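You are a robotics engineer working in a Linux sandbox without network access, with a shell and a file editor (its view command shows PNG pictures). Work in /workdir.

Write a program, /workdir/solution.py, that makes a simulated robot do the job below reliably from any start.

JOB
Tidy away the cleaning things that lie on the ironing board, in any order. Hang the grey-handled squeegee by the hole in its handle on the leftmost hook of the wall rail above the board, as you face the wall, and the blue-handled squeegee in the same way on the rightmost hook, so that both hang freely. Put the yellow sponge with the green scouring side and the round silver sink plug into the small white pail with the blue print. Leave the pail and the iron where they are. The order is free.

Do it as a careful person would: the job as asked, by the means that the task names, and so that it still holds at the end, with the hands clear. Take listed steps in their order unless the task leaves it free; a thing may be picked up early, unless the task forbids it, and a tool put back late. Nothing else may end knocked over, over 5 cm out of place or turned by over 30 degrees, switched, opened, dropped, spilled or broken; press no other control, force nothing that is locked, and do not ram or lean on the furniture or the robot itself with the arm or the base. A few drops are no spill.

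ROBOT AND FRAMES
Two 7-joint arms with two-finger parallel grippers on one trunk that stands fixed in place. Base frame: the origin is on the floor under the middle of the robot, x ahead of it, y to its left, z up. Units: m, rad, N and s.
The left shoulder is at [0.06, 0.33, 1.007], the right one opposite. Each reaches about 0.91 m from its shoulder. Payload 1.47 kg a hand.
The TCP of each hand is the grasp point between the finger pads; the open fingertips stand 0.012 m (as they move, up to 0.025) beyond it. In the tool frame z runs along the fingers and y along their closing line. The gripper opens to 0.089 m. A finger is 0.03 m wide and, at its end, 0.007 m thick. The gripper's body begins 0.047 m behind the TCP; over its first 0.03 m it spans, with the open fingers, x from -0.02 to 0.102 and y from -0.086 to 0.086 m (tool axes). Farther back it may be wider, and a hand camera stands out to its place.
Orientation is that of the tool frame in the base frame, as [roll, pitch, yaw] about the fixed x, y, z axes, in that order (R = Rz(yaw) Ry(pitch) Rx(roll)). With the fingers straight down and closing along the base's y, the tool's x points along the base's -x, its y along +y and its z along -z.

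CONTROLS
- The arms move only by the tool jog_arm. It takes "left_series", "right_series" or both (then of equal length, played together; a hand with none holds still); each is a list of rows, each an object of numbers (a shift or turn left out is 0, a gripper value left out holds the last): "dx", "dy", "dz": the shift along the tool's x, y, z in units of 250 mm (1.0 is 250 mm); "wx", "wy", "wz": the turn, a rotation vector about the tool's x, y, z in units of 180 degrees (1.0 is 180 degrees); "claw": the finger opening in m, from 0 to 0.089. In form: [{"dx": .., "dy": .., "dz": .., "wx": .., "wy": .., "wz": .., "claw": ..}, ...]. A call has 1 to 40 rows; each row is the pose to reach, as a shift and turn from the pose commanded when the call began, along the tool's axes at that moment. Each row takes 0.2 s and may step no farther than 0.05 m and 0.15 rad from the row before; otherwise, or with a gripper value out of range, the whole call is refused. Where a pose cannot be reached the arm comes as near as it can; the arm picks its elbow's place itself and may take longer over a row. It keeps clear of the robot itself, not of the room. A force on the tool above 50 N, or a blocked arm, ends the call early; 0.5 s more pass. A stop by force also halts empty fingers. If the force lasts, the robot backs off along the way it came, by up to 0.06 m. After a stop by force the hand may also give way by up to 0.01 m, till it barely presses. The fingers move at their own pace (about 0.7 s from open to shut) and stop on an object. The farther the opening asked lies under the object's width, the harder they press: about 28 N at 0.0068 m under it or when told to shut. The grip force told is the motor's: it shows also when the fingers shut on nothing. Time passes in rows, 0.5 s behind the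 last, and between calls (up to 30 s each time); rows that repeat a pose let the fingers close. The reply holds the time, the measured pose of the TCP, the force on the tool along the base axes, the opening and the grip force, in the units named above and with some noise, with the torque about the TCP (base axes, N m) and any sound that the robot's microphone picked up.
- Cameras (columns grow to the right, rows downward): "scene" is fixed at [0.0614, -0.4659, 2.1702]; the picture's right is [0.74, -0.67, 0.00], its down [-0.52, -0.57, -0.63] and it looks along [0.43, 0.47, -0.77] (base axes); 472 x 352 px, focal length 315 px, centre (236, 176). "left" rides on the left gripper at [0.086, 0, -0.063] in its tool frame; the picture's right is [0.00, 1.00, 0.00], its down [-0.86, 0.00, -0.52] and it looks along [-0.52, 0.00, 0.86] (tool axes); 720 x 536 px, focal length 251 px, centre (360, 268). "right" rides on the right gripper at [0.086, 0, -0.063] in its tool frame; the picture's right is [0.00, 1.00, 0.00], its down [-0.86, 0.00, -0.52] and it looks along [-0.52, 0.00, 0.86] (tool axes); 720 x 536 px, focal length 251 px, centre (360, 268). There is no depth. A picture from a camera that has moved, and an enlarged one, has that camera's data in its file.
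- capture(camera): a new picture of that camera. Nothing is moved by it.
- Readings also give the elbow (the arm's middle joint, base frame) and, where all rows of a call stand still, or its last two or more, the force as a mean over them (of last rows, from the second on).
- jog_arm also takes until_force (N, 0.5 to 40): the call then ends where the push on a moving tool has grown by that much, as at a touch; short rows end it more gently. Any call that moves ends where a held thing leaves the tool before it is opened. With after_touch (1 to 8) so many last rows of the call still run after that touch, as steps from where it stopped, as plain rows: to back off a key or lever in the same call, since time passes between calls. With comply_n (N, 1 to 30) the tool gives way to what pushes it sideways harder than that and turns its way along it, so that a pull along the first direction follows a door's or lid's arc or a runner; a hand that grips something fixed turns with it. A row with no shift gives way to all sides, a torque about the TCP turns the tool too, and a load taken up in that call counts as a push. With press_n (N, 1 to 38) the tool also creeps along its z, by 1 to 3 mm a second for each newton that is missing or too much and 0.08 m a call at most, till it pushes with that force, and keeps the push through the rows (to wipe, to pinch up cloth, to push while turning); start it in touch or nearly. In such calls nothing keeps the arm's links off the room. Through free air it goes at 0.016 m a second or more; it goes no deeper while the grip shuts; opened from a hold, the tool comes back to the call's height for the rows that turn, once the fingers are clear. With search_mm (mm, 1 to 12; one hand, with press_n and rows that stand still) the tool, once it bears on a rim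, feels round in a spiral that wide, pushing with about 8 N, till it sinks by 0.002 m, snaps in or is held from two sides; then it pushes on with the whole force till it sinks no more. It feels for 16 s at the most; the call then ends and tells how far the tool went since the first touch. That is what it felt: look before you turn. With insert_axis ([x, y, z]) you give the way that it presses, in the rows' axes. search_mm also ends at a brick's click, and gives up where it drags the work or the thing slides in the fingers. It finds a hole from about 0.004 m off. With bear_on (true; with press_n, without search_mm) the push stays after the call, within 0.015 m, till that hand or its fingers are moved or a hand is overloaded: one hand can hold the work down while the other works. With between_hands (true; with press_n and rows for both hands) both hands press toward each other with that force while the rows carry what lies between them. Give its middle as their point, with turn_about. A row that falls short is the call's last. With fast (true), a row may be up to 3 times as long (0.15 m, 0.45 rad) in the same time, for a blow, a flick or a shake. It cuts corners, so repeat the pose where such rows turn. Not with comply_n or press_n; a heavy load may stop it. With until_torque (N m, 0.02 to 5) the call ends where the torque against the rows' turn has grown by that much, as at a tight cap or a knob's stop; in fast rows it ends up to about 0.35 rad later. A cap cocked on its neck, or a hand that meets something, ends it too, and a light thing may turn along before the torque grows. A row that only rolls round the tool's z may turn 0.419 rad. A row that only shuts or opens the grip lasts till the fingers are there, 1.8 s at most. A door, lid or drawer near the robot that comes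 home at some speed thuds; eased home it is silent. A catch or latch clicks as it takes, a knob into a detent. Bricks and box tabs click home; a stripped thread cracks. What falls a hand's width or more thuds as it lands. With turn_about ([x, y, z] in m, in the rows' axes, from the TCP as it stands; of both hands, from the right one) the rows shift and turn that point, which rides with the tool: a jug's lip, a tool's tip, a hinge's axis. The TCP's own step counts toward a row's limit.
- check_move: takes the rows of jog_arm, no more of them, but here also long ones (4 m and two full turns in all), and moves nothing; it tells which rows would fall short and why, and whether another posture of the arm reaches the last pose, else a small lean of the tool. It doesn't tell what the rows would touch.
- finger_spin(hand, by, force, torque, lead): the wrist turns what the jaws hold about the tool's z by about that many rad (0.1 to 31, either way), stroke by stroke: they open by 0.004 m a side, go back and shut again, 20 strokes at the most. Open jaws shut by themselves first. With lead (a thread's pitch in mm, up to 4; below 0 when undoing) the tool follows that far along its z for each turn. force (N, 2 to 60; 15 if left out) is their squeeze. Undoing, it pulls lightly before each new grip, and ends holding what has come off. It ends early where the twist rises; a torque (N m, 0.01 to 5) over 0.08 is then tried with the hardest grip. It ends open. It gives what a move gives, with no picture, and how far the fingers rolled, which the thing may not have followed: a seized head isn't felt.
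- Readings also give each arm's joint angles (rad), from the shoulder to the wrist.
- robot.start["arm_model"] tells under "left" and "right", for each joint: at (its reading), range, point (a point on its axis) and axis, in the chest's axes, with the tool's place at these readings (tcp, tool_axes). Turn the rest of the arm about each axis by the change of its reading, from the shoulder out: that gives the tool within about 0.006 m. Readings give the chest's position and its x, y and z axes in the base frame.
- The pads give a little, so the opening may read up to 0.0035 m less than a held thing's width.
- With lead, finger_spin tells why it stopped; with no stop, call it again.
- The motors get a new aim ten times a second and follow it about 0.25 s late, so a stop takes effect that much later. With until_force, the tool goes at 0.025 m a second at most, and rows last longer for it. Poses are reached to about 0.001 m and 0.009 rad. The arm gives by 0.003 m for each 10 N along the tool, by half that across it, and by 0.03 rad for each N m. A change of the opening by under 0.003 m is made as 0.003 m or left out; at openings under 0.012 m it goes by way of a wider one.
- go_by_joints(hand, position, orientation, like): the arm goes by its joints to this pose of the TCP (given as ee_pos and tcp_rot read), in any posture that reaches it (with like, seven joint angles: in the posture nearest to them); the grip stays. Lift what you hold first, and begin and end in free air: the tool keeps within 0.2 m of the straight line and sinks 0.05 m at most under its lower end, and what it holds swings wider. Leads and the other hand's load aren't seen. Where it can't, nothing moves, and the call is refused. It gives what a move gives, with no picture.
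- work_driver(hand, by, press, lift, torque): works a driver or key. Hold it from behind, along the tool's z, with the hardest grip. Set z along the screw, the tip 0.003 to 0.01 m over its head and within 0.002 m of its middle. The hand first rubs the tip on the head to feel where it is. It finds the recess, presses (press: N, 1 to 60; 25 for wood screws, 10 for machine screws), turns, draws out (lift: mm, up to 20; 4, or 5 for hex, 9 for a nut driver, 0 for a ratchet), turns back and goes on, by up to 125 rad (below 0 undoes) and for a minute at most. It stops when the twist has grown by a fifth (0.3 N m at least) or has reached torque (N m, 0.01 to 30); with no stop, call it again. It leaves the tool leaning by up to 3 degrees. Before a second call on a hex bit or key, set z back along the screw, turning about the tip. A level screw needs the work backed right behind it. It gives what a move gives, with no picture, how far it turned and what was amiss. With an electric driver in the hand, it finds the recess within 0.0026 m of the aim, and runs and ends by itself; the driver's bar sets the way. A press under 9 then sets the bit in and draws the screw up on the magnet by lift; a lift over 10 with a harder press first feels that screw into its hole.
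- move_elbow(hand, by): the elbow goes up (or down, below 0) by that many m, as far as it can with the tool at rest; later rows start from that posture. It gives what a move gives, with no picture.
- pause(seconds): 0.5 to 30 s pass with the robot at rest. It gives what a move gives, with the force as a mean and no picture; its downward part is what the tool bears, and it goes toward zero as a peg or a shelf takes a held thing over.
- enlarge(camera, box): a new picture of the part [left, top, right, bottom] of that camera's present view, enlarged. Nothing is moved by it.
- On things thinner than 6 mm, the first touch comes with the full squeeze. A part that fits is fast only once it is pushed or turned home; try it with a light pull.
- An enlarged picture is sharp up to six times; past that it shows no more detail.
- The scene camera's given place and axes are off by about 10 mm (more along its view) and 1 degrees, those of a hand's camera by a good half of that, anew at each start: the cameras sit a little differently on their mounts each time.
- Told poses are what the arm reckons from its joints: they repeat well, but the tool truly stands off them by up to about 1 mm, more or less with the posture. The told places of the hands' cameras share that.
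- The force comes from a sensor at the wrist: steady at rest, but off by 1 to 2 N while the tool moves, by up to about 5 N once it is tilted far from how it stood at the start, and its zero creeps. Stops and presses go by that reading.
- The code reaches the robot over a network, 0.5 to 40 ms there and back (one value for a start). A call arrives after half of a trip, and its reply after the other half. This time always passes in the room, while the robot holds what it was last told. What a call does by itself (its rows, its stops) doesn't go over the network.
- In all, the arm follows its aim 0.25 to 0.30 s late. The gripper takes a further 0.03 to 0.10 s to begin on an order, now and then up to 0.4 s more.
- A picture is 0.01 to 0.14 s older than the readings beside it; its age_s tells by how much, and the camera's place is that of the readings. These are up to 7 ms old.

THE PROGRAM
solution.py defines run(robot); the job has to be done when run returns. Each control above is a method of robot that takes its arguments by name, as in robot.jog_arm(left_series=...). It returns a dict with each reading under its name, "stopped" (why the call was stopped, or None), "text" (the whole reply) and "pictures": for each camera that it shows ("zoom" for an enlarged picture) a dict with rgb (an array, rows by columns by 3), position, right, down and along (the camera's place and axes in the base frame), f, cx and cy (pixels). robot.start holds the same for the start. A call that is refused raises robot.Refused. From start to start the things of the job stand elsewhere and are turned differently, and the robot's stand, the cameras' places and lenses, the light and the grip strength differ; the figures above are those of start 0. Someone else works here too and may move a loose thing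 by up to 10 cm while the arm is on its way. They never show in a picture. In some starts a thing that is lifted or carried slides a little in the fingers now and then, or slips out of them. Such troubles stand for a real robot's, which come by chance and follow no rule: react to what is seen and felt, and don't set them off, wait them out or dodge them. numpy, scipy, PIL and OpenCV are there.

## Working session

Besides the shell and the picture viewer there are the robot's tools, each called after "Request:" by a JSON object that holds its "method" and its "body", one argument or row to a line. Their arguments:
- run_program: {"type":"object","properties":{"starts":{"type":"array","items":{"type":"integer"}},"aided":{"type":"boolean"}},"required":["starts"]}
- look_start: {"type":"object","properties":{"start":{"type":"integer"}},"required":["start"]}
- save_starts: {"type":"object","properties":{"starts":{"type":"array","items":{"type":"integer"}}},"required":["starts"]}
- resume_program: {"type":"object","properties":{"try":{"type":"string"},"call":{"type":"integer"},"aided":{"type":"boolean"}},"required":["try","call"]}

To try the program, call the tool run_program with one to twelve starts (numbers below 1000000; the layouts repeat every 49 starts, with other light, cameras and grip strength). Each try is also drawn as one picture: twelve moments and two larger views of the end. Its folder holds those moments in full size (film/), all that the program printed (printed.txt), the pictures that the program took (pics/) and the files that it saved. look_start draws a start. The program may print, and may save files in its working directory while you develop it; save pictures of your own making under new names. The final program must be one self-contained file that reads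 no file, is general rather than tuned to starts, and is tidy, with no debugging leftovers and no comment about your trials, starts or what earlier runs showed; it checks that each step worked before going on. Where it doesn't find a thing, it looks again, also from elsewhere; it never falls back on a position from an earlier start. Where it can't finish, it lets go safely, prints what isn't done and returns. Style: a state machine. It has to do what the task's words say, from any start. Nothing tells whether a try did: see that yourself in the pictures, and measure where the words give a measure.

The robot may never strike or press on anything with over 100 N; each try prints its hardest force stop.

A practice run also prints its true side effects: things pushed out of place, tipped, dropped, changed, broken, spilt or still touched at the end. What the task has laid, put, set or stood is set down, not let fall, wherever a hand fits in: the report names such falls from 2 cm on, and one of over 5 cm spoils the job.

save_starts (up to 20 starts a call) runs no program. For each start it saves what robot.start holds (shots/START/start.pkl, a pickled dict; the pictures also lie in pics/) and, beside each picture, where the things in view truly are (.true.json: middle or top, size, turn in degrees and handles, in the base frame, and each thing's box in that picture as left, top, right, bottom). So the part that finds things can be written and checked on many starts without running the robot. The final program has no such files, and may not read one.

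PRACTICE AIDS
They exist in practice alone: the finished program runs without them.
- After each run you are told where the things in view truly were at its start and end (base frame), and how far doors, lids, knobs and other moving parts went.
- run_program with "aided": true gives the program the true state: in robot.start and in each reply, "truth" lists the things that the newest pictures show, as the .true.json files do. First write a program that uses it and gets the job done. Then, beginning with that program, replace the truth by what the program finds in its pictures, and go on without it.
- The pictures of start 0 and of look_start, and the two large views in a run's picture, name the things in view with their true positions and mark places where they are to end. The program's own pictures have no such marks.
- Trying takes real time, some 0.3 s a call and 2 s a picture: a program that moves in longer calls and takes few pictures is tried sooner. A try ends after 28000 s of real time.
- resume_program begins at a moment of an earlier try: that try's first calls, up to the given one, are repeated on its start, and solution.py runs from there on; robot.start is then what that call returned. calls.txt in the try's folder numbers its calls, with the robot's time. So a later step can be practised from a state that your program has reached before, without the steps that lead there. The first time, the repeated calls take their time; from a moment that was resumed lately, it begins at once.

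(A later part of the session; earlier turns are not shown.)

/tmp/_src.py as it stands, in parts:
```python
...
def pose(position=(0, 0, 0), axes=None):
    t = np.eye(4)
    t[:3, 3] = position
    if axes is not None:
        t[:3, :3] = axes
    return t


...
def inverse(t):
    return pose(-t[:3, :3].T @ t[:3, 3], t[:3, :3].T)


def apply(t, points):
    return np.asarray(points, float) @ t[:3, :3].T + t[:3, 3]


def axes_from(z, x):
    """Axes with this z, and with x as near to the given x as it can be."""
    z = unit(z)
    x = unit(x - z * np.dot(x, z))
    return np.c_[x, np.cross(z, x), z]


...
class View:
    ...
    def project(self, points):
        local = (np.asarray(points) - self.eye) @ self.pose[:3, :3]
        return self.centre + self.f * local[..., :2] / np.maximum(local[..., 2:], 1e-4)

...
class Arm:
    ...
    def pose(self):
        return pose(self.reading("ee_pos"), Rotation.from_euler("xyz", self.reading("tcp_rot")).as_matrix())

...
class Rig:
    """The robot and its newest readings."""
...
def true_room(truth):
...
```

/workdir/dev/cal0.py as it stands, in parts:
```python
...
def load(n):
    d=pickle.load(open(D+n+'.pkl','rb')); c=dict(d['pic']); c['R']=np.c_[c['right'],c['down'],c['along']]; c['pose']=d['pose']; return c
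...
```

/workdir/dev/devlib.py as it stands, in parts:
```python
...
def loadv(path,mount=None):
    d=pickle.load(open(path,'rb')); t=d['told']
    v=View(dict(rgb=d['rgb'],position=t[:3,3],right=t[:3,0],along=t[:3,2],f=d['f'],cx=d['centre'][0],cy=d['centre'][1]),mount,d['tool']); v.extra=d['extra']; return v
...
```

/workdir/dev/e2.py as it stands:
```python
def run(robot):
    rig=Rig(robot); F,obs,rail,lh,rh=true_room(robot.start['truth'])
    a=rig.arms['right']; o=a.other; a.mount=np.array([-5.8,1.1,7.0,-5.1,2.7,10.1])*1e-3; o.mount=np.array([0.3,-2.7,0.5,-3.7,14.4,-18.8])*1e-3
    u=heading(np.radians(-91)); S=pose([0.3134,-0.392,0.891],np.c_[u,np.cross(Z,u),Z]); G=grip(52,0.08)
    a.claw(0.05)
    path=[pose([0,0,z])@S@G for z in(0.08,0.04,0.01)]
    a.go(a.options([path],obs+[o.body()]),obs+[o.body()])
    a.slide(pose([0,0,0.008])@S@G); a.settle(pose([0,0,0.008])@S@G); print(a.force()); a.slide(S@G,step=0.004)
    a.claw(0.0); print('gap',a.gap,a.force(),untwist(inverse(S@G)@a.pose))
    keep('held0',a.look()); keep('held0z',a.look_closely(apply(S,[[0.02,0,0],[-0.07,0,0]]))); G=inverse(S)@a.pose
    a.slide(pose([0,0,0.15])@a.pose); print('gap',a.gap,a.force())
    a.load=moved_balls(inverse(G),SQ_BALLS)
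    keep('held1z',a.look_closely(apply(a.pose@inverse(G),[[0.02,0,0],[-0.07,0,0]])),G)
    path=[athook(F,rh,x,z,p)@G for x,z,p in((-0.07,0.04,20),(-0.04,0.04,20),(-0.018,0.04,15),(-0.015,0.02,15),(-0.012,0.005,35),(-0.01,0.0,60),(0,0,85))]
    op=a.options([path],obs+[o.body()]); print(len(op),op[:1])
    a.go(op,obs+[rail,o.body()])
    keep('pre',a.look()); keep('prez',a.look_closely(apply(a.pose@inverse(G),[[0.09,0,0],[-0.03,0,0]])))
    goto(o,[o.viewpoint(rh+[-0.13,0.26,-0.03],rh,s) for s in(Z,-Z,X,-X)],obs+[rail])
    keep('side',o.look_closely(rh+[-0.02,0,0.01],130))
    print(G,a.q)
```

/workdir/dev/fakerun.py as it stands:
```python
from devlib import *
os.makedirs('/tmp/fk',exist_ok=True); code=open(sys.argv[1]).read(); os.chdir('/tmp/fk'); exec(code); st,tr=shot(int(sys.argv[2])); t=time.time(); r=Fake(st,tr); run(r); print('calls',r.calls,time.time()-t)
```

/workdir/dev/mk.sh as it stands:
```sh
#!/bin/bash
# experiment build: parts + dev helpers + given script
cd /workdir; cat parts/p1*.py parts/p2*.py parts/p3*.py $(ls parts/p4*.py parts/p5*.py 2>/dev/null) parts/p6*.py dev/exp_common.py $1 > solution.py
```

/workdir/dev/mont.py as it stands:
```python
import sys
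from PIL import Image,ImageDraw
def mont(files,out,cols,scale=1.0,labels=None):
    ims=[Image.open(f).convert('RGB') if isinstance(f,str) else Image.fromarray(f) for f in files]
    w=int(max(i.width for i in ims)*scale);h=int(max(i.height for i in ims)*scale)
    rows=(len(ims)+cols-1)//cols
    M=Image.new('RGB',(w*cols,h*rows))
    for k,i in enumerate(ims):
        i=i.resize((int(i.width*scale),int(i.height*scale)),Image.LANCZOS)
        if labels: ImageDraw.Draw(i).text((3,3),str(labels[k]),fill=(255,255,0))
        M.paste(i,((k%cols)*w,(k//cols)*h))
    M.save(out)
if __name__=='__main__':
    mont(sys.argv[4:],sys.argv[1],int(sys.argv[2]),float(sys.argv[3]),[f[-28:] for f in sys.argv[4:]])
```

```bash
cd /workdir; sed -i 's/(-0.012,0.005,35),(-0.01,0.0,60),(0,0,85))/(-0.012,0.01,25),(-0.012,0.005,35),(-0.012,0.0,47),(-0.01,0.0,60),(-0.005,0,72),(0,0,85))/' dev/e2.py; python3 dev/fakerun.py dev/e2.py 39 && dev/mk.sh dev/e2.py
```

```text
[0. 0. 0.]
gap 0.027 [0. 0. 0.] [ 0.  0.  0. -0. -0. -0.]
gap 0.027 [0. 0. 0.]
3 [(np.float64(0.5952863624617281), np.int64(0), array([ 0.1481, -0.4168,  0.0064,  1.2204, -0.1643,  1.0907,  0.1269]))]
[[ 0.6157 -0.      0.788  -0.08  ]
 [ 0.     -1.     -0.     -0.    ]
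 [ 0.788   0.     -0.6157  0.0187]
 [ 0.      0.      0.      1.    ]] [ 0.1481 -0.4168  0.0064  1.2204 -0.1643  1.0907  0.1269]
calls 25 1.9269094467163086
```

Request:
{"method": "run_program", "body": {
  "starts": [39],
  "aided": true
}}

```text
start 39: the program ran to its end; ended at 33 s after 27 calls; force stops 0; side effects: squeegee is still touched; picture: runs/010_start39/film.png
truly, at the start (base frame, m): plug middle [0.26, -0.136, 0.893], turned -69.0 degrees; yogurt pail middle [0.415, -0.088, 0.937], turned 4.0 degrees; squeegee middle [0.407, 0.19, 0.892], turned -108.0 degrees; left laundry hook rail hook top [0.59, 0.2, 1.555], turned -90.0 degrees; squeegee middle [0.315, -0.313, 0.892], turned -1.0 degrees; right laundry hook rail hook top [0.59, -0.3, 1.555], turned -90.0 degrees; sponge middle [0.262, -0.022, 0.895], turned 89.0 degrees; iron heat dial middle [0.375, 0.468, 0.939], turned to 0.0 degrees (shut 0.0, open 270.0); pail handle middle [0.418, -0.135, 0.949], turned to -0.0 degrees (shut 0.0, open 200.0); iron middle [0.36, 0.468, 0.936], turned 0.0 degrees; wool wash bottle middle [0.406, 0.657, 1.465], turned -117.0 degrees; wool wash bottle middle [0.502, 0.656, 1.465], turned -98.0 degrees
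truly, at the end (base frame, m): plug middle [0.26, -0.136, 0.893], turned -69.0 degrees; yogurt pail middle [0.415, -0.088, 0.937], turned 3.0 degrees; squeegee middle [0.407, 0.19, 0.892], turned -108.0 degrees; left laundry hook rail hook top [0.59, 0.2, 1.555], turned -90.0 degrees; squeegee middle [0.446, -0.3, 1.569], turned 89.0 degrees; right laundry hook rail hook top [0.59, -0.3, 1.555], turned -90.0 degrees; sponge middle [0.262, -0.022, 0.895], turned 89.0 degrees
truly, parts that move: iron heat dial turns from 0 (shut) to 270 (open) degrees: 0 at the start, 0 to 0 on the way, 0 at the end; pail handle turns from 0 (shut) to 200 (open) degrees: -0 at the start, -0 to -0 on the way, -0 at the end
[-0.8 -1.3  0.3]
gap 0.0297 [-0.6 -1.5  0.7] [ 0.0007  0.0002  0.0003 -0.0038 -0.0086 -0.0014]
gap 0.0297 [-0.9 -1.2 -1. ]
4 [(np.float64(0.7403975364839804), np.int64(0), array([ 0.1378, -0.4043,  0.0127,  1.1978, -0.1609,  1.1093,  0.1234]))]
[[ 0.6224 -0.0021  0.7827 -0.0793]
 [ 0.0014 -1.     -0.0038 -0.0002]
 [ 0.7827  0.0035 -0.6224  0.0191]
 [ 0.      0.      0.      1.    ]] [ 0.133 -0.401  0.017  1.192 -0.162  1.114  0.129]
```

```bash
cd /workdir; cat > dev/v2.py <<'E'
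from devlib import *
M=np.array([-5.8,1.1,7.0,-5.1,2.7,10.1])*1e-3; D='runs/010_start39/'
G=loadv(D+'held1z.pkl').extra; ims=[]
for n in('held0','held0z','held1z','pre','prez','side'):
    v=loadv(D+n+'.pkl',M); im=np.clip(v.rgb*1.4,0,255).astype(np.uint8)
    if n!='side':
        t=np.linspace(0,6.283,30); P=apply(v.tool@inverse(G),np.c_[0.0045*np.cos(t),0.0045*np.sin(t),0*t+0.011]); cv2.polylines(im,[(v.project(P)*16).astype(np.int32)],True,(255,0,0),1,cv2.LINE_AA,4)
        cv2.circle(im,tuple(v.project([0.5746,-0.3006,1.5725]).astype(int)),3,(0,255,0),-1)
    ims.append(im)
mont(ims,'view/a.png',3,0.85)
E
python3 dev/v2.py; tail -4 runs/010_start39/calls.txt
```

```text
24 29.7 s go_by_joints
25 31.2 s go_by_joints
26 32.6 s go_by_joints
27 32.6 s enlarge
```

View /workdir/view/a.png

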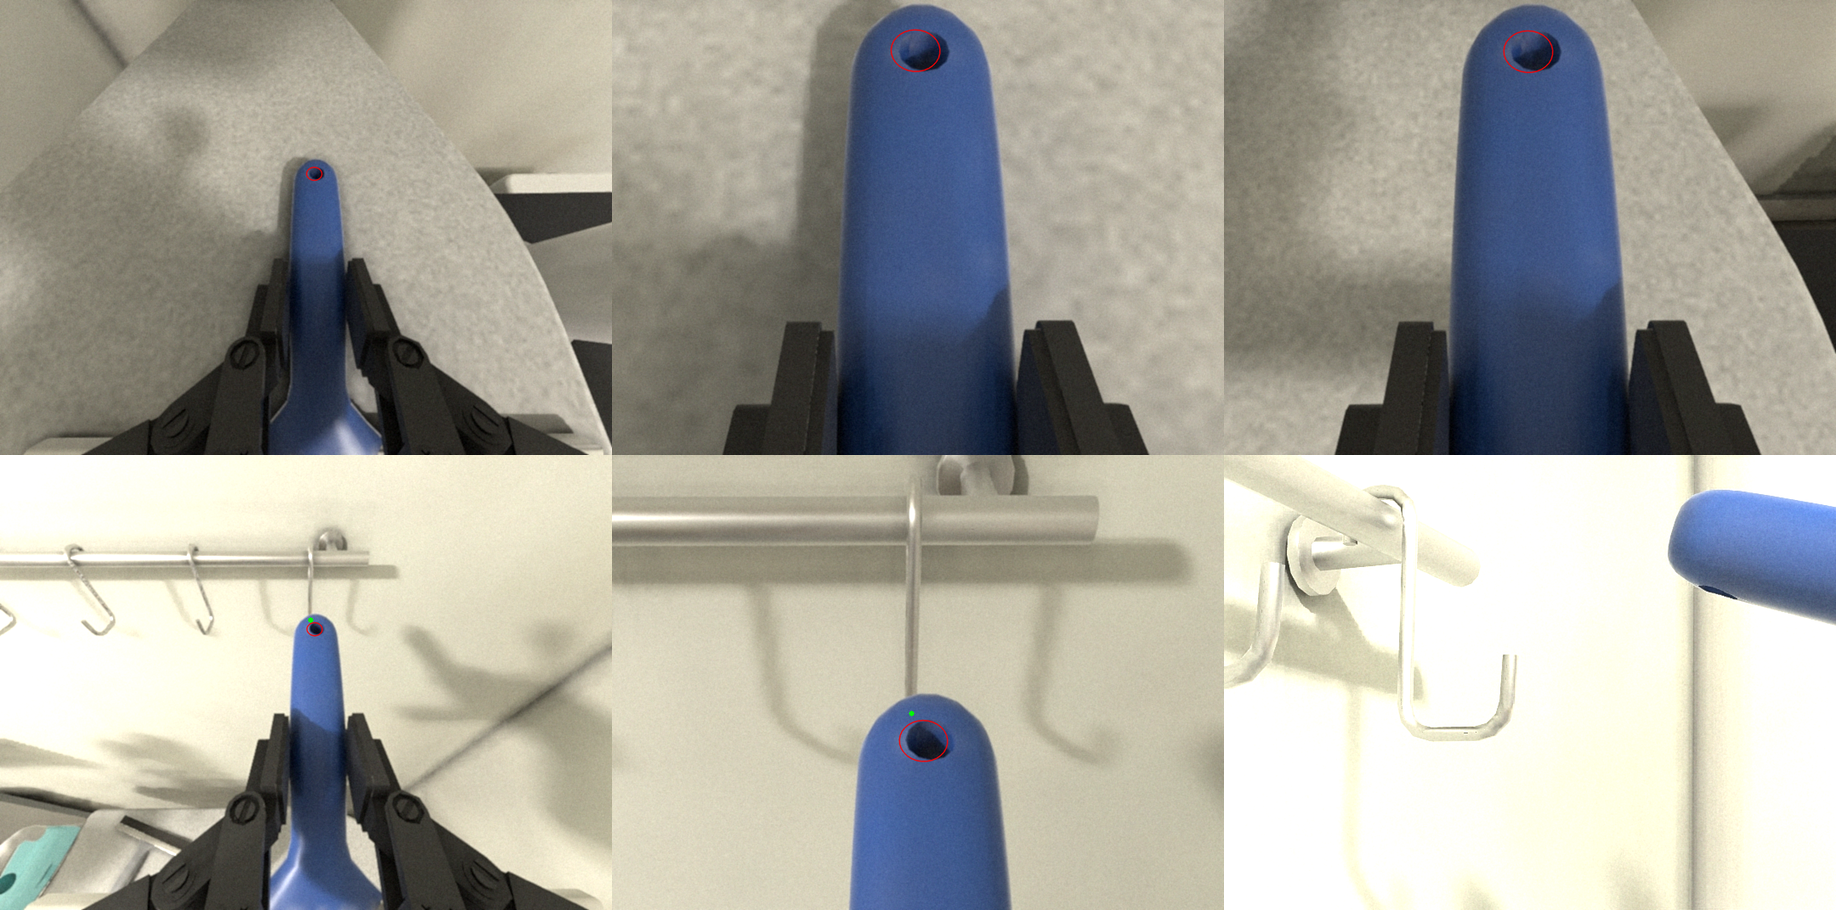

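```bash
cd /workdir; cat > dev/e3_head.py <<'E'
def setup(robot):
    st=pickle.load(open('/workdir/shots/39/start.pkl','rb')) if False else None
    rig=Rig(robot); F,obs,rail,lh,rh=true_room(robot.start['truth'])
    a=rig.arms['right']; o=a.other; a.mount=np.array([-5.8,1.1,7.0,-5.1,2.7,10.1])*1e-3; o.mount=np.array([0.3,-2.7,0.5,-3.7,14.4,-18.8])*1e-3
    G=np.array([[0.6224,-0.0021,0.7827,-0.0793],[0.0014,-1.,-0.0038,-0.0002],[0.7827,0.0035,-0.6224,0.0191],[0,0,0,1]]); G[:3,:3]=axes_from(G[:3,2],G[:3,0])
    G=pose([0,0.0012,0])@G
    return rig,a,o,F,rh+[0,-0.0006,0],G
E
cat dev/e3_head.py > dev/e3.py; cat >> dev/e3.py <<'E'
def run(robot):
    print(list(robot.start), list(robot.start['pictures']))
E
dev/mk.sh dev/e3.py
```

```text
(no output)
```

Request:
{"method": "resume_program", "body": {
  "try": "010_start39",
  "call": 27,
  "aided": true
}}

```text
start 39: the program ran to its end; ended at 33 s after 0 calls; force stops 0; side effects: squeegee is still touched; picture: runs/011_start39/film.png
truly, at the start (base frame, m): plug middle [0.26, -0.136, 0.893], turned -69.0 degrees; yogurt pail middle [0.415, -0.088, 0.937], turned 4.0 degrees; squeegee middle [0.407, 0.19, 0.892], turned -108.0 degrees; left laundry hook rail hook top [0.59, 0.2, 1.555], turned -90.0 degrees; squeegee middle [0.315, -0.313, 0.892], turned -1.0 degrees; right laundry hook rail hook top [0.59, -0.3, 1.555], turned -90.0 degrees; sponge middle [0.262, -0.022, 0.895], turned 89.0 degrees; iron heat dial middle [0.375, 0.468, 0.939], turned to 0.0 degrees (shut 0.0, open 270.0); pail handle middle [0.418, -0.135, 0.949], turned to -0.0 degrees (shut 0.0, open 200.0); iron middle [0.36, 0.468, 0.936], turned 0.0 degrees; wool wash bottle middle [0.406, 0.657,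 1.465], turned -117.0 degrees; wool wash bottle middle [0.502, 0.656, 1.465], turned -98.0 degrees
truly, at the end (base frame, m): plug middle [0.26, -0.136, 0.893], turned -69.0 degrees; yogurt pail middle [0.415, -0.088, 0.937], turned 3.0 degrees; squeegee middle [0.407, 0.19, 0.892], turned -108.0 degrees; left laundry hook rail hook top [0.59, 0.2, 1.555], turned -90.0 degrees; squeegee middle [0.446, -0.3, 1.569], turned 89.0 degrees; right laundry hook rail hook top [0.59, -0.3, 1.555], turned -90.0 degrees; sponge middle [0.262, -0.022, 0.895], turned 89.0 degrees
truly, parts that move: iron heat dial turns from 0 (shut) to 270 (open) degrees: 0 at the start, 0 to 0 on the way, 0 at the end; pail handle turns from 0 (shut) to 200 (open) degrees: -0 at the start, -0 to -0 on the way, -0 at the end
['stopped', 'text', 'clock', 'left_ee_pos', 'left_tcp_rot', 'left_ft_force', 'left_ft_torque', 'left_finger_gap', 'left_finger_force', 'left_joint angles', 'left_elbow', 'right_ee_pos', 'right_tcp_rot', 'right_ft_force', 'right_ft_torque', 'right_finger_gap', 'right_finger_force', 'right_joint angles', 'right_elbow', 'chest position', 'chest axes', '5.53 times; it has an f, cx and cy of its own', 'truth', 'pictures', 'arm_model'] ['zoom']
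```

```bash
cd /workdir && ls -la . parts dev runs && cat parts/p1_geometry.py
```

```text
.:
total 64
drwxr-xr-x  9 agent agent  4096 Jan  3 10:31 .
drwxr-xr-x 22 root  root   4096 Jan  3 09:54 ..
drwxr-xr-x  2 agent agent  4096 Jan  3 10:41 dev
drwxr-xr-x  2 agent agent  4096 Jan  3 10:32 parts
drwxr-xr-x  2 agent agent  4096 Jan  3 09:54 pics
drwxr-xr-x 11 agent agent  4096 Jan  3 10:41 runs
drwxr-xr-x 51 agent agent  4096 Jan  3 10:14 shots
-rw-r--r--  1 agent agent 26458 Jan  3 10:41 solution.py
drwxr-xr-x  3 agent agent  4096 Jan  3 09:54 start0
drwxr-xr-x  2 agent agent  4096 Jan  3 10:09 view

dev:
total 112
drwxr-xr-x 2 agent agent 4096 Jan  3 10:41 .
drwxr-xr-x 9 agent agent 4096 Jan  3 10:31 ..
-rw-r--r-- 1 agent agent 2490 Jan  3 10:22 aview.py
-rw-r--r-- 1 agent agent 5277 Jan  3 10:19 base1.py
-rw-r--r-- 1 agent agent 2880 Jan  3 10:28 cal0.py
-rw-r--r-- 1 agent agent 1163 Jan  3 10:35 cal1.py
-rw-r--r-- 1 agent agent 2615 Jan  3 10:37 devlib.py
-rw-r--r-- 1 agent agent 1289 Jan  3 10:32 e1.py
-rw-r--r-- 1 agent agent 1518 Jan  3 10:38 e2.py
-rw-r--r-- 1 agent agent  610 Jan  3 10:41 e3.py
-rw-r--r-- 1 agent agent  534 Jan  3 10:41 e3_head.py
-rw-r--r-- 1 agent agent 1715 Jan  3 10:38 exp_common.py
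-rw-r--r-- 1 agent agent  228 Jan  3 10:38 fakerun.py
-rw-r--r-- 1 agent agent 1666 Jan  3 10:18 grid.py
-rw-r--r-- 1 agent agent  913 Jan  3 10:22 gview.py
-rw-r--r-- 1 agent agent 1205 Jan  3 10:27 hkprof.py
-rw-r--r-- 1 agent agent  804 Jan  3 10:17 kin0.py
-rw-r--r-- 1 agent agent 1699 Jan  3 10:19 kin1.py
-rw-r--r-- 1 agent agent 2908 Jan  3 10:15 lib0.py
-rw-r--r-- 1 agent agent 1436 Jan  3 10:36 meas1.py
-rwxr-xr-x 1 agent agent  215 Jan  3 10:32 mk.sh
-rw-r--r-- 1 agent agent  720 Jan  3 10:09 mont.py
-rw-r--r-- 1 agent agent  560 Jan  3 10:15 mounts.py
-rw-r--r-- 1 agent agent  853 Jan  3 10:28 nulltest.py
-rw-r--r-- 1 agent agent  609 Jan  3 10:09 summ.py
-rw-r--r-- 1 agent agent  596 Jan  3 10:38 t1.py
-rw-r--r-- 1 agent agent  616 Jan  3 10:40 v2.py

parts:
total 36
drwxr-xr-x 2 agent agent 4096 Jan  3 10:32 .
drwxr-xr-x 9 agent agent 4096 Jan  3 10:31 ..
-rw-r--r-- 1 agent agent 3048 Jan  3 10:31 p1_geometry.py
-rw-r--r-- 1 agent agent 7463 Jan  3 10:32 p2_arm.py
-rw-r--r-- 1 agent agent 4004 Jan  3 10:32 p3_camera.py
-rw-r--r-- 1 agent agent 9618 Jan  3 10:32 p6_motion.py

runs:
total 44
drwxr-xr-x 11 agent agent 4096 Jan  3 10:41 .
drwxr-xr-x  9 agent agent 4096 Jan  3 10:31 ..
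drwxr-xr-x  4 agent agent 4096 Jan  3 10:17 004_start0
drwxr-xr-x  4 agent agent 4096 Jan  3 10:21 005_start22
drwxr-xr-x  4 agent agent 4096 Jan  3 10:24 006_start22
drwxr-xr-x  4 agent agent 4096 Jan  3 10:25 006_start39
drwxr-xr-x  4 agent agent 4096 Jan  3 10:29 007_start22
drwxr-xr-x  4 agent agent 4096 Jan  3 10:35 008_start39
drwxr-xr-x  4 agent agent 4096 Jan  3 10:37 009_start39
drwxr-xr-x  4 agent agent 4096 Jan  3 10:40 010_start39
drwxr-xr-x  4 agent agent 4096 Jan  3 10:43 011_start39
import itertools

import cv2
import numpy as np
from scipy.optimize import least_squares
from scipy.spatial.transform import Rotation

X, Y, Z = np.eye(3)
HANDS = ("left", "right")


class Trouble(Exception):
    """A step did not work; the state machine decides what comes next."""


# ---------------------------------------------------------------- geometry

def unit(v):
    v = np.asarray(v, float)
    return v / np.linalg.norm(v, axis=-1, keepdims=True)


def heading(angle):
    return np.array([np.cos(angle), np.sin(angle), 0.0])


def pose(position=(0, 0, 0), axes=None):
    t = np.eye(4)
    t[:3, 3] = position
    if axes is not None:
        t[:3, :3] = axes
    return t


def turn(vector):
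    return pose(axes=Rotation.from_rotvec(vector).as_matrix())


def twist(six):
    """The pose with this shift (first three numbers) and rotation vector (last three)."""
    return pose(six[:3]) @ turn(six[3:6])


def untwist(t):
    return np.r_[t[:3, 3], Rotation.from_matrix(t[:3, :3]).as_rotvec()]


def inverse(t):
    return pose(-t[:3, :3].T @ t[:3, 3], t[:3, :3].T)


def apply(t, points):
    return np.asarray(points, float) @ t[:3, :3].T + t[:3, 3]


def axes_from(z, x):
    """Axes with this z, and with x as near to the given x as it can be."""
    z = unit(z)
    x = unit(x - z * np.dot(x, z))
    return np.c_[x, np.cross(z, x), z]


def between(a, b, step, angle_step):
    """Poses from a (left out) to b, no farther apart than the steps."""
    six = untwist(inverse(a) @ b)
    count = int(max(1, np.ceil(np.linalg.norm(six[:3]) / step), np.ceil(np.linalg.norm(six[3:]) / angle_step)))
    return [a @ twist(six * k / count) for k in range(1, count + 1)]


def chain(a, b, radius, count):
    """Balls (x, y, z, radius) in a row from a to b."""
    return np.c_[np.linspace(a, b, count), np.full(count, radius)]


def moved_balls(t, balls):
    return np.c_[apply(t, balls[:, :3]), balls[:, 3]]


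class Box:
    def __init__(self, frame, low, high):
        self.to_box = inverse(frame @ pose(np.add(low, high) / 2))
        self.half = np.subtract(high, low) / 2

    def distance(self, points):
        d = np.abs(apply(self.to_box, points)) - self.half
        return np.linalg.norm(np.maximum(d, 0), axis=-1) + np.minimum(d.max(-1), 0)


class Column:
    """An upright cylinder that reaches down to the floor."""

    def __init__(self, centre, radius, top):
        self.centre, self.radius, self.top = np.array(centre[:2]), radius, top

    def distance(self, points):
        out = np.linalg.norm(points[..., :2] - self.centre, axis=-1) - self.radius
        up = points[..., 2] - self.top
        return np.hypot(np.maximum(out, 0), np.maximum(up, 0)) + np.minimum(np.maximum(out, up), 0)


class Balls:
    def __init__(self, balls):
        self.centres, self.radii = balls[:, :3], balls[:, 3]

    def distance(self, points):
        square = (points ** 2).sum(-1)[..., None] - 2 * points @ self.centres.T + (self.centres ** 2).sum(-1)
        return (np.sqrt(np.maximum(square, 0)) - self.radii).min(-1)
```

```bash
cd /workdir && cat parts/p2_arm.py parts/p3_camera.py
```

```text
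# ---------------------------------------------------------------- the arms' shape and kinematics

# Balls that cover the left arm's links with all joints at zero, from the shoulder. The right arm is its mirror image.
LINK_BALLS = [
    (1, chain([0, -0.085, 0], [0, -0.085, 0.11], 0.056, 3)),
    (1, chain([0, -0.035, 0.14], [0, 0, 0.17], 0.056, 2)),
    (2, chain([0.025, -0.02, 0.23], [0.0525, -0.045, 0.293], 0.055, 2)),
    (3, chain([0.0525, 0.02, 0.293], [0.0525, 0.085, 0.293], 0.054, 2)),
    (3, chain([0.02, 0.078, 0.335], [-0.012, 0.065, 0.375], 0.054, 2)),
    (3, chain([-0.025, 0, 0.37], [-0.025, 0, 0.46], 0.054, 3)),
    (4, chain([-0.025, 0.03, 0.51], [-0.025, 0.065, 0.555], 0.042, 2)),
    (4, chain([-0.025, 0.07, 0.595], [-0.025, 0.07, 0.6355], 0.044, 2)),
    (5, chain([-0.025, -0.02, 0.6355], [-0.025, 0.02, 0.6355], 0.047, 2)),
    (5, chain([-0.063, 0, 0.625], [-0.101, 0, 0.61], 0.051, 2)),
    (5, chain([-0.101, 0, 0.66], [-0.101, 0, 0.715], 0.044, 2)),
]
LINK_MARGIN = 0.025
JOINT_WEIGHTS = np.array([1.4, 1.4, 1.1, 1.0, 0.7, 0.7, 0.35])
STRETCHED = 0.40
OPEN = 0.089
ROBOT_BODY = [Column([0.06, 0.33], 0.07, 0.98), Column([0.06, -0.33], 0.07, 0.98), Column([-0.12, 0], 0.035, 1.55),
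              Box(np.eye(4), [-0.2, -0.1, 1.49], [0.04, 0.1, 1.66])]


def finger_reach(gap):
    """How far the fingertips stand beyond the TCP at this opening."""
    return float(np.interp(gap, [0, 0.02, 0.04, 0.06, 0.075, OPEN], [0.025, 0.025, 0.0238, 0.0208, 0.017, 0.012]))


def hand_balls(gap):
    """Balls that cover the gripper and its camera, in the tool frame."""
    half, tip = gap / 2, finger_reach(gap)
    knuckle = np.array([0, np.interp(gap, [0, 0.06, OPEN], [0.043, 0.066, 0.074]), -0.044 - 0.3 * gap])
    side = np.vstack([
        chain([-0.009, half + 0.003, tip - 0.008], [0.009, half + 0.003, tip - 0.008], 0.008, 2),
        chain([0, half + 0.005, tip - 0.025], [0, half + 0.008, tip - 0.044], 0.014, 2),
        chain(knuckle / 2 + [0, half / 2 + 0.004, tip / 2 - 0.022], knuckle, 0.013, 2),
        chain([0, 0.024, -0.078], [0, 0.012, -0.125], 0.038, 2)])
    return np.vstack([side, side * [1, -1, 1, 1],
                      [[-0.04, 0, -0.105, 0.028], [0.058, 0, -0.11, 0.014], [0.094, 0, -0.078, 0.026]]])


class Kinematics:
    """Forward and inverse kinematics of one arm, for many postures at once."""

    def __init__(self, start, hand):
        model = start["arm_model"][hand]
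        chest = pose(start["chest position"], np.array(start["chest axes"]).T)
        self.rest = np.array(model["at"])
        self.limits = np.array(model["range"])
        self.points = apply(chest, model["point"])
        self.axes = unit(model["axis"]) @ chest[:3, :3].T
        tool_axes = np.array(model["tool_axes"])
        self.tool = chest @ pose(model["tcp"], axes_from(tool_axes[2], tool_axes[0]))
        self.shoulder = self.points[0]
        self.cross = [np.cross(np.eye(3), axis) for axis in self.axes]
        upright = self.links(np.zeros((1, 7)))[0]
        mirror = [1, 1 if hand == "left" else -1, 1, 1]
        self.balls = [(link, moved_balls(inverse(upright[link]) @ pose(self.shoulder), balls * mirror))
                      for link, balls in LINK_BALLS]
        self.ball_link = np.concatenate([np.full(len(balls), link) for link, balls in self.balls])
        self.ball_radius = np.concatenate([balls[:, 3] for _, balls in self.balls])

    def links(self, q):
        """How each link has moved from where it stands at the model's readings."""
        out = np.zeros((len(q), 7, 4, 4))
        step, total = np.tile(np.eye(4), (len(q), 1, 1)), np.eye(4)
        for i, k in enumerate(self.cross):
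            angle = (q[:, i] - self.rest[i])[:, None, None]
            step[:, :3, :3] = np.eye(3) + np.sin(angle) * k + (1 - np.cos(angle)) * (k @ k)
            step[:, :3, 3] = self.points[i] - step[:, :3, :3] @ self.points[i]
            out[:, i] = total = total @ step
        return out

    def tool_pose(self, q):
        return self.links(np.atleast_2d(q))[:, 6] @ self.tool

    def solve(self, targets, q, rounds, margin):
        """Least joint motion from each posture to its target; also tells which ones got there."""
        for left in range(rounds, -1, -1):
            links = self.links(q)
            tool = links[:, 6] @ self.tool
            spin = np.cross(tool[:, :3, :3], targets[..., :3, :3], axis=-2).sum(-1) / 2
            error = np.c_[targets[..., :3, 3] - tool[:, :3, 3], 0.3 * spin]
            miss = np.linalg.norm(error, axis=1)
            if not left or miss.max() < 2e-4:
                break
            axes = np.einsum("nijk,ik->nij", links[:, :, :3, :3], self.axes)
            points = np.einsum("nijk,ik->nij", links[:, :, :3, :3], self.points) + links[:, :, :3, 3]
            jacobian = np.concatenate([np.cross(axes, tool[:, None, :3, 3] - points), 0.3 * axes], 2)
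            square = jacobian.transpose(0, 2, 1) @ jacobian + 2e-4 * np.eye(6)
            step = (jacobian @ np.linalg.solve(square, error[..., None]))[..., 0]
            step /= np.maximum(1, np.abs(step).max(1) / 0.5)[:, None]
            q = np.clip(q + step, self.limits[:, 0] + margin, self.limits[:, 1] - margin)
        aligned = (tool[:, :3, :3] * targets[..., :3, :3]).sum((1, 2)) > 2
        return q, (miss < 1e-3) & aligned

    def link_points(self, links):
        return np.concatenate([balls[:, :3] @ links[:, link, :3, :3].transpose(0, 2, 1) + links[:, link, None, :3, 3]
                               for link, balls in self.balls], 1)

    def body(self, q, tool_balls):
        """All the balls of the arm, the hand and its load in one posture."""
        links = self.links(np.atleast_2d(q))
        return np.vstack([np.c_[self.link_points(links)[0], self.ball_radius],
                          moved_balls(links[0, 6] @ self.tool, tool_balls)])

    def clearance(self, q, tool_balls, obstacles):
        """The room that is left round arm, hand and load in each posture."""
        links = self.links(q)
        tool = links[:, 6] @ self.tool
        arm = self.link_points(links)
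        hand = tool_balls[:, :3] @ tool[:, :3, :3].transpose(0, 2, 1) + tool[:, None, :3, 3]
        points = np.concatenate([arm, hand], 1)
        radius = np.r_[self.ball_radius + LINK_MARGIN, tool_balls[:, 3]]
        room = np.full(len(q), 1.0)
        for obstacle in obstacles:
            room = np.minimum(room, (obstacle.distance(points) - radius).min(1))
        outer = np.r_[self.ball_link >= 3, np.ones(len(tool_balls), bool)]
        for part in ROBOT_BODY:
            room = np.minimum(room, (part.distance(points[:, outer]) - radius[outer]).min(1))
        for near, far in ((self.ball_link <= 3, np.r_[self.ball_link < 0, np.ones(len(tool_balls), bool)]),
                          (self.ball_link <= 1, np.r_[self.ball_link >= 4, np.zeros(len(tool_balls), bool)])):
            a, b = arm[:, near], points[:, far]
            square = (a ** 2).sum(-1)[:, :, None] - 2 * a @ b.transpose(0, 2, 1) + (b ** 2).sum(-1)[:, None]
            gaps = np.sqrt(np.maximum(square, 0)) - self.ball_radius[near, None] - radius[far]
            room = np.minimum(room, gaps.min((1, 2)) - 0.01)
        return room

    def slack(self, q):
        """How far each posture is from the joints' ends and from a stretched elbow."""
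        ends = np.minimum(q - self.limits[:, 0], self.limits[:, 1] - q).min(-1)
        return np.minimum(ends, q[..., 3] - STRETCHED)


# ---------------------------------------------------------------- cameras

class View:
    """A picture with its camera. `mount` corrects the told pose of the camera, in the camera's own axes."""

    def __init__(self, picture, mount=None, tool=None):
        self.rgb = picture["rgb"]
        self.told = pose(picture["position"], axes_from(picture["along"], np.asarray(picture["right"], float)))
        self.f, self.centre = picture["f"], np.array([picture["cx"], picture["cy"]], float)
        self.size = np.array(self.rgb.shape[1::-1])
        self.tool = tool
        self.remount(np.zeros(6) if mount is None else mount)

    def remount(self, mount):
        self.pose = self.told @ twist(mount)
        self.eye = self.pose[:3, 3]
        return self

    def project(self, points):
        local = (np.asarray(points) - self.eye) @ self.pose[:3, :3]
        return self.centre + self.f * local[..., :2] / np.maximum(local[..., 2:], 1e-4)

    def rays(self, pixels):
        flat = (np.asarray(pixels, float) - self.centre) / self.f
        return unit(np.concatenate([flat, np.ones_like(flat[..., :1])], -1) @ self.pose[:3, :3].T)

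    def on_plane(self, pixels, point, normal=Z):
        rays = self.rays(pixels)
        return self.eye + rays * (np.dot(point - self.eye, normal) / (rays @ normal))[..., None]

    def inside(self, pixels, border=1):
        return ((pixels >= border) & (pixels <= self.size - border)).all(-1)

    def sample(self, image, pixels):
        grid = (np.clip(pixels, -10, 1e4) - 0.5).astype(np.float32)
        return cv2.remap(image, grid[..., 0], grid[..., 1], cv2.INTER_LINEAR, borderMode=cv2.BORDER_REPLICATE)


def level_grid(corner, shape, cell, height):
    """Points of a level plane; rows run along x and columns along y."""
    rows, columns = np.mgrid[:shape[0], :shape[1]]
    return np.stack([corner[0] + rows * cell, corner[1] + columns * cell, np.full(shape, height)], -1)


def log_grey(rgb):
    return np.log(rgb.astype(np.float32).mean(-1) + 6)


def blur(image, sigma):
    return cv2.GaussianBlur(image, (0, 0), sigma)


def peak(scores):
    """Row and column of the best score, to a fraction of a cell; None where it lies on the border."""
    i, j = np.unravel_index(scores.argmax(), scores.shape)
    if not (0 < i < scores.shape[0] - 1 and 0 < j < scores.shape[1] - 1):
        return None
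    return np.array([k + (a - c) / min(2 * (a + c - 2 * b), -1e-9)
                     for k, (a, b, c) in ((i, scores[i - 1:i + 2, j]), (j, scores[i, j - 1:j + 2]))])


def fabric_matches(views, middle, height, search):
    """Pixels at which pairs of views show the same speck of the board's cover."""
    cell, half, cells = 0.001, 16, 340
    corner = middle[:2] - cell * cells / 2
    grid = level_grid(corner, (cells, cells), cell, height)
    maps = []
    for view in views:
        pixels = view.project(grid)
        flat = view.sample(log_grey(view.rgb), pixels)
        maps.append(np.clip(blur(flat, 0.8) - blur(flat, 3), -0.035, 0.035) * view.inside(pixels))
    spots = list(itertools.product(range(half + search, cells - half - search, 22), repeat=2))
    matches = []
    for a, b in itertools.combinations(range(len(views)), 2):
        found = []
        for i, j in spots:
            patch = maps[a][i - half:i + half + 1, j - half:j + half + 1]
            if patch.std() < 1e-3 or (patch == 0).any() or (np.abs(patch) > 0.0349).mean() > 0.05:
                continue
            reach = half + search
            scores = cv2.matchTemplate(maps[b][i - reach:i + reach + 1, j - reach:j + reach + 1], patch,
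                                       cv2.TM_CCOEFF_NORMED)
            best = peak(scores)
            if best is not None and scores.max() > 0.5:
                found.append([grid[i, j], grid[i, j] + np.r_[(best - search) * cell, 0]])
        if found:
            found = np.array(found)
            matches.append((a, b, views[a].project(found[:, 0]), views[b].project(found[:, 1])))
    return matches
```

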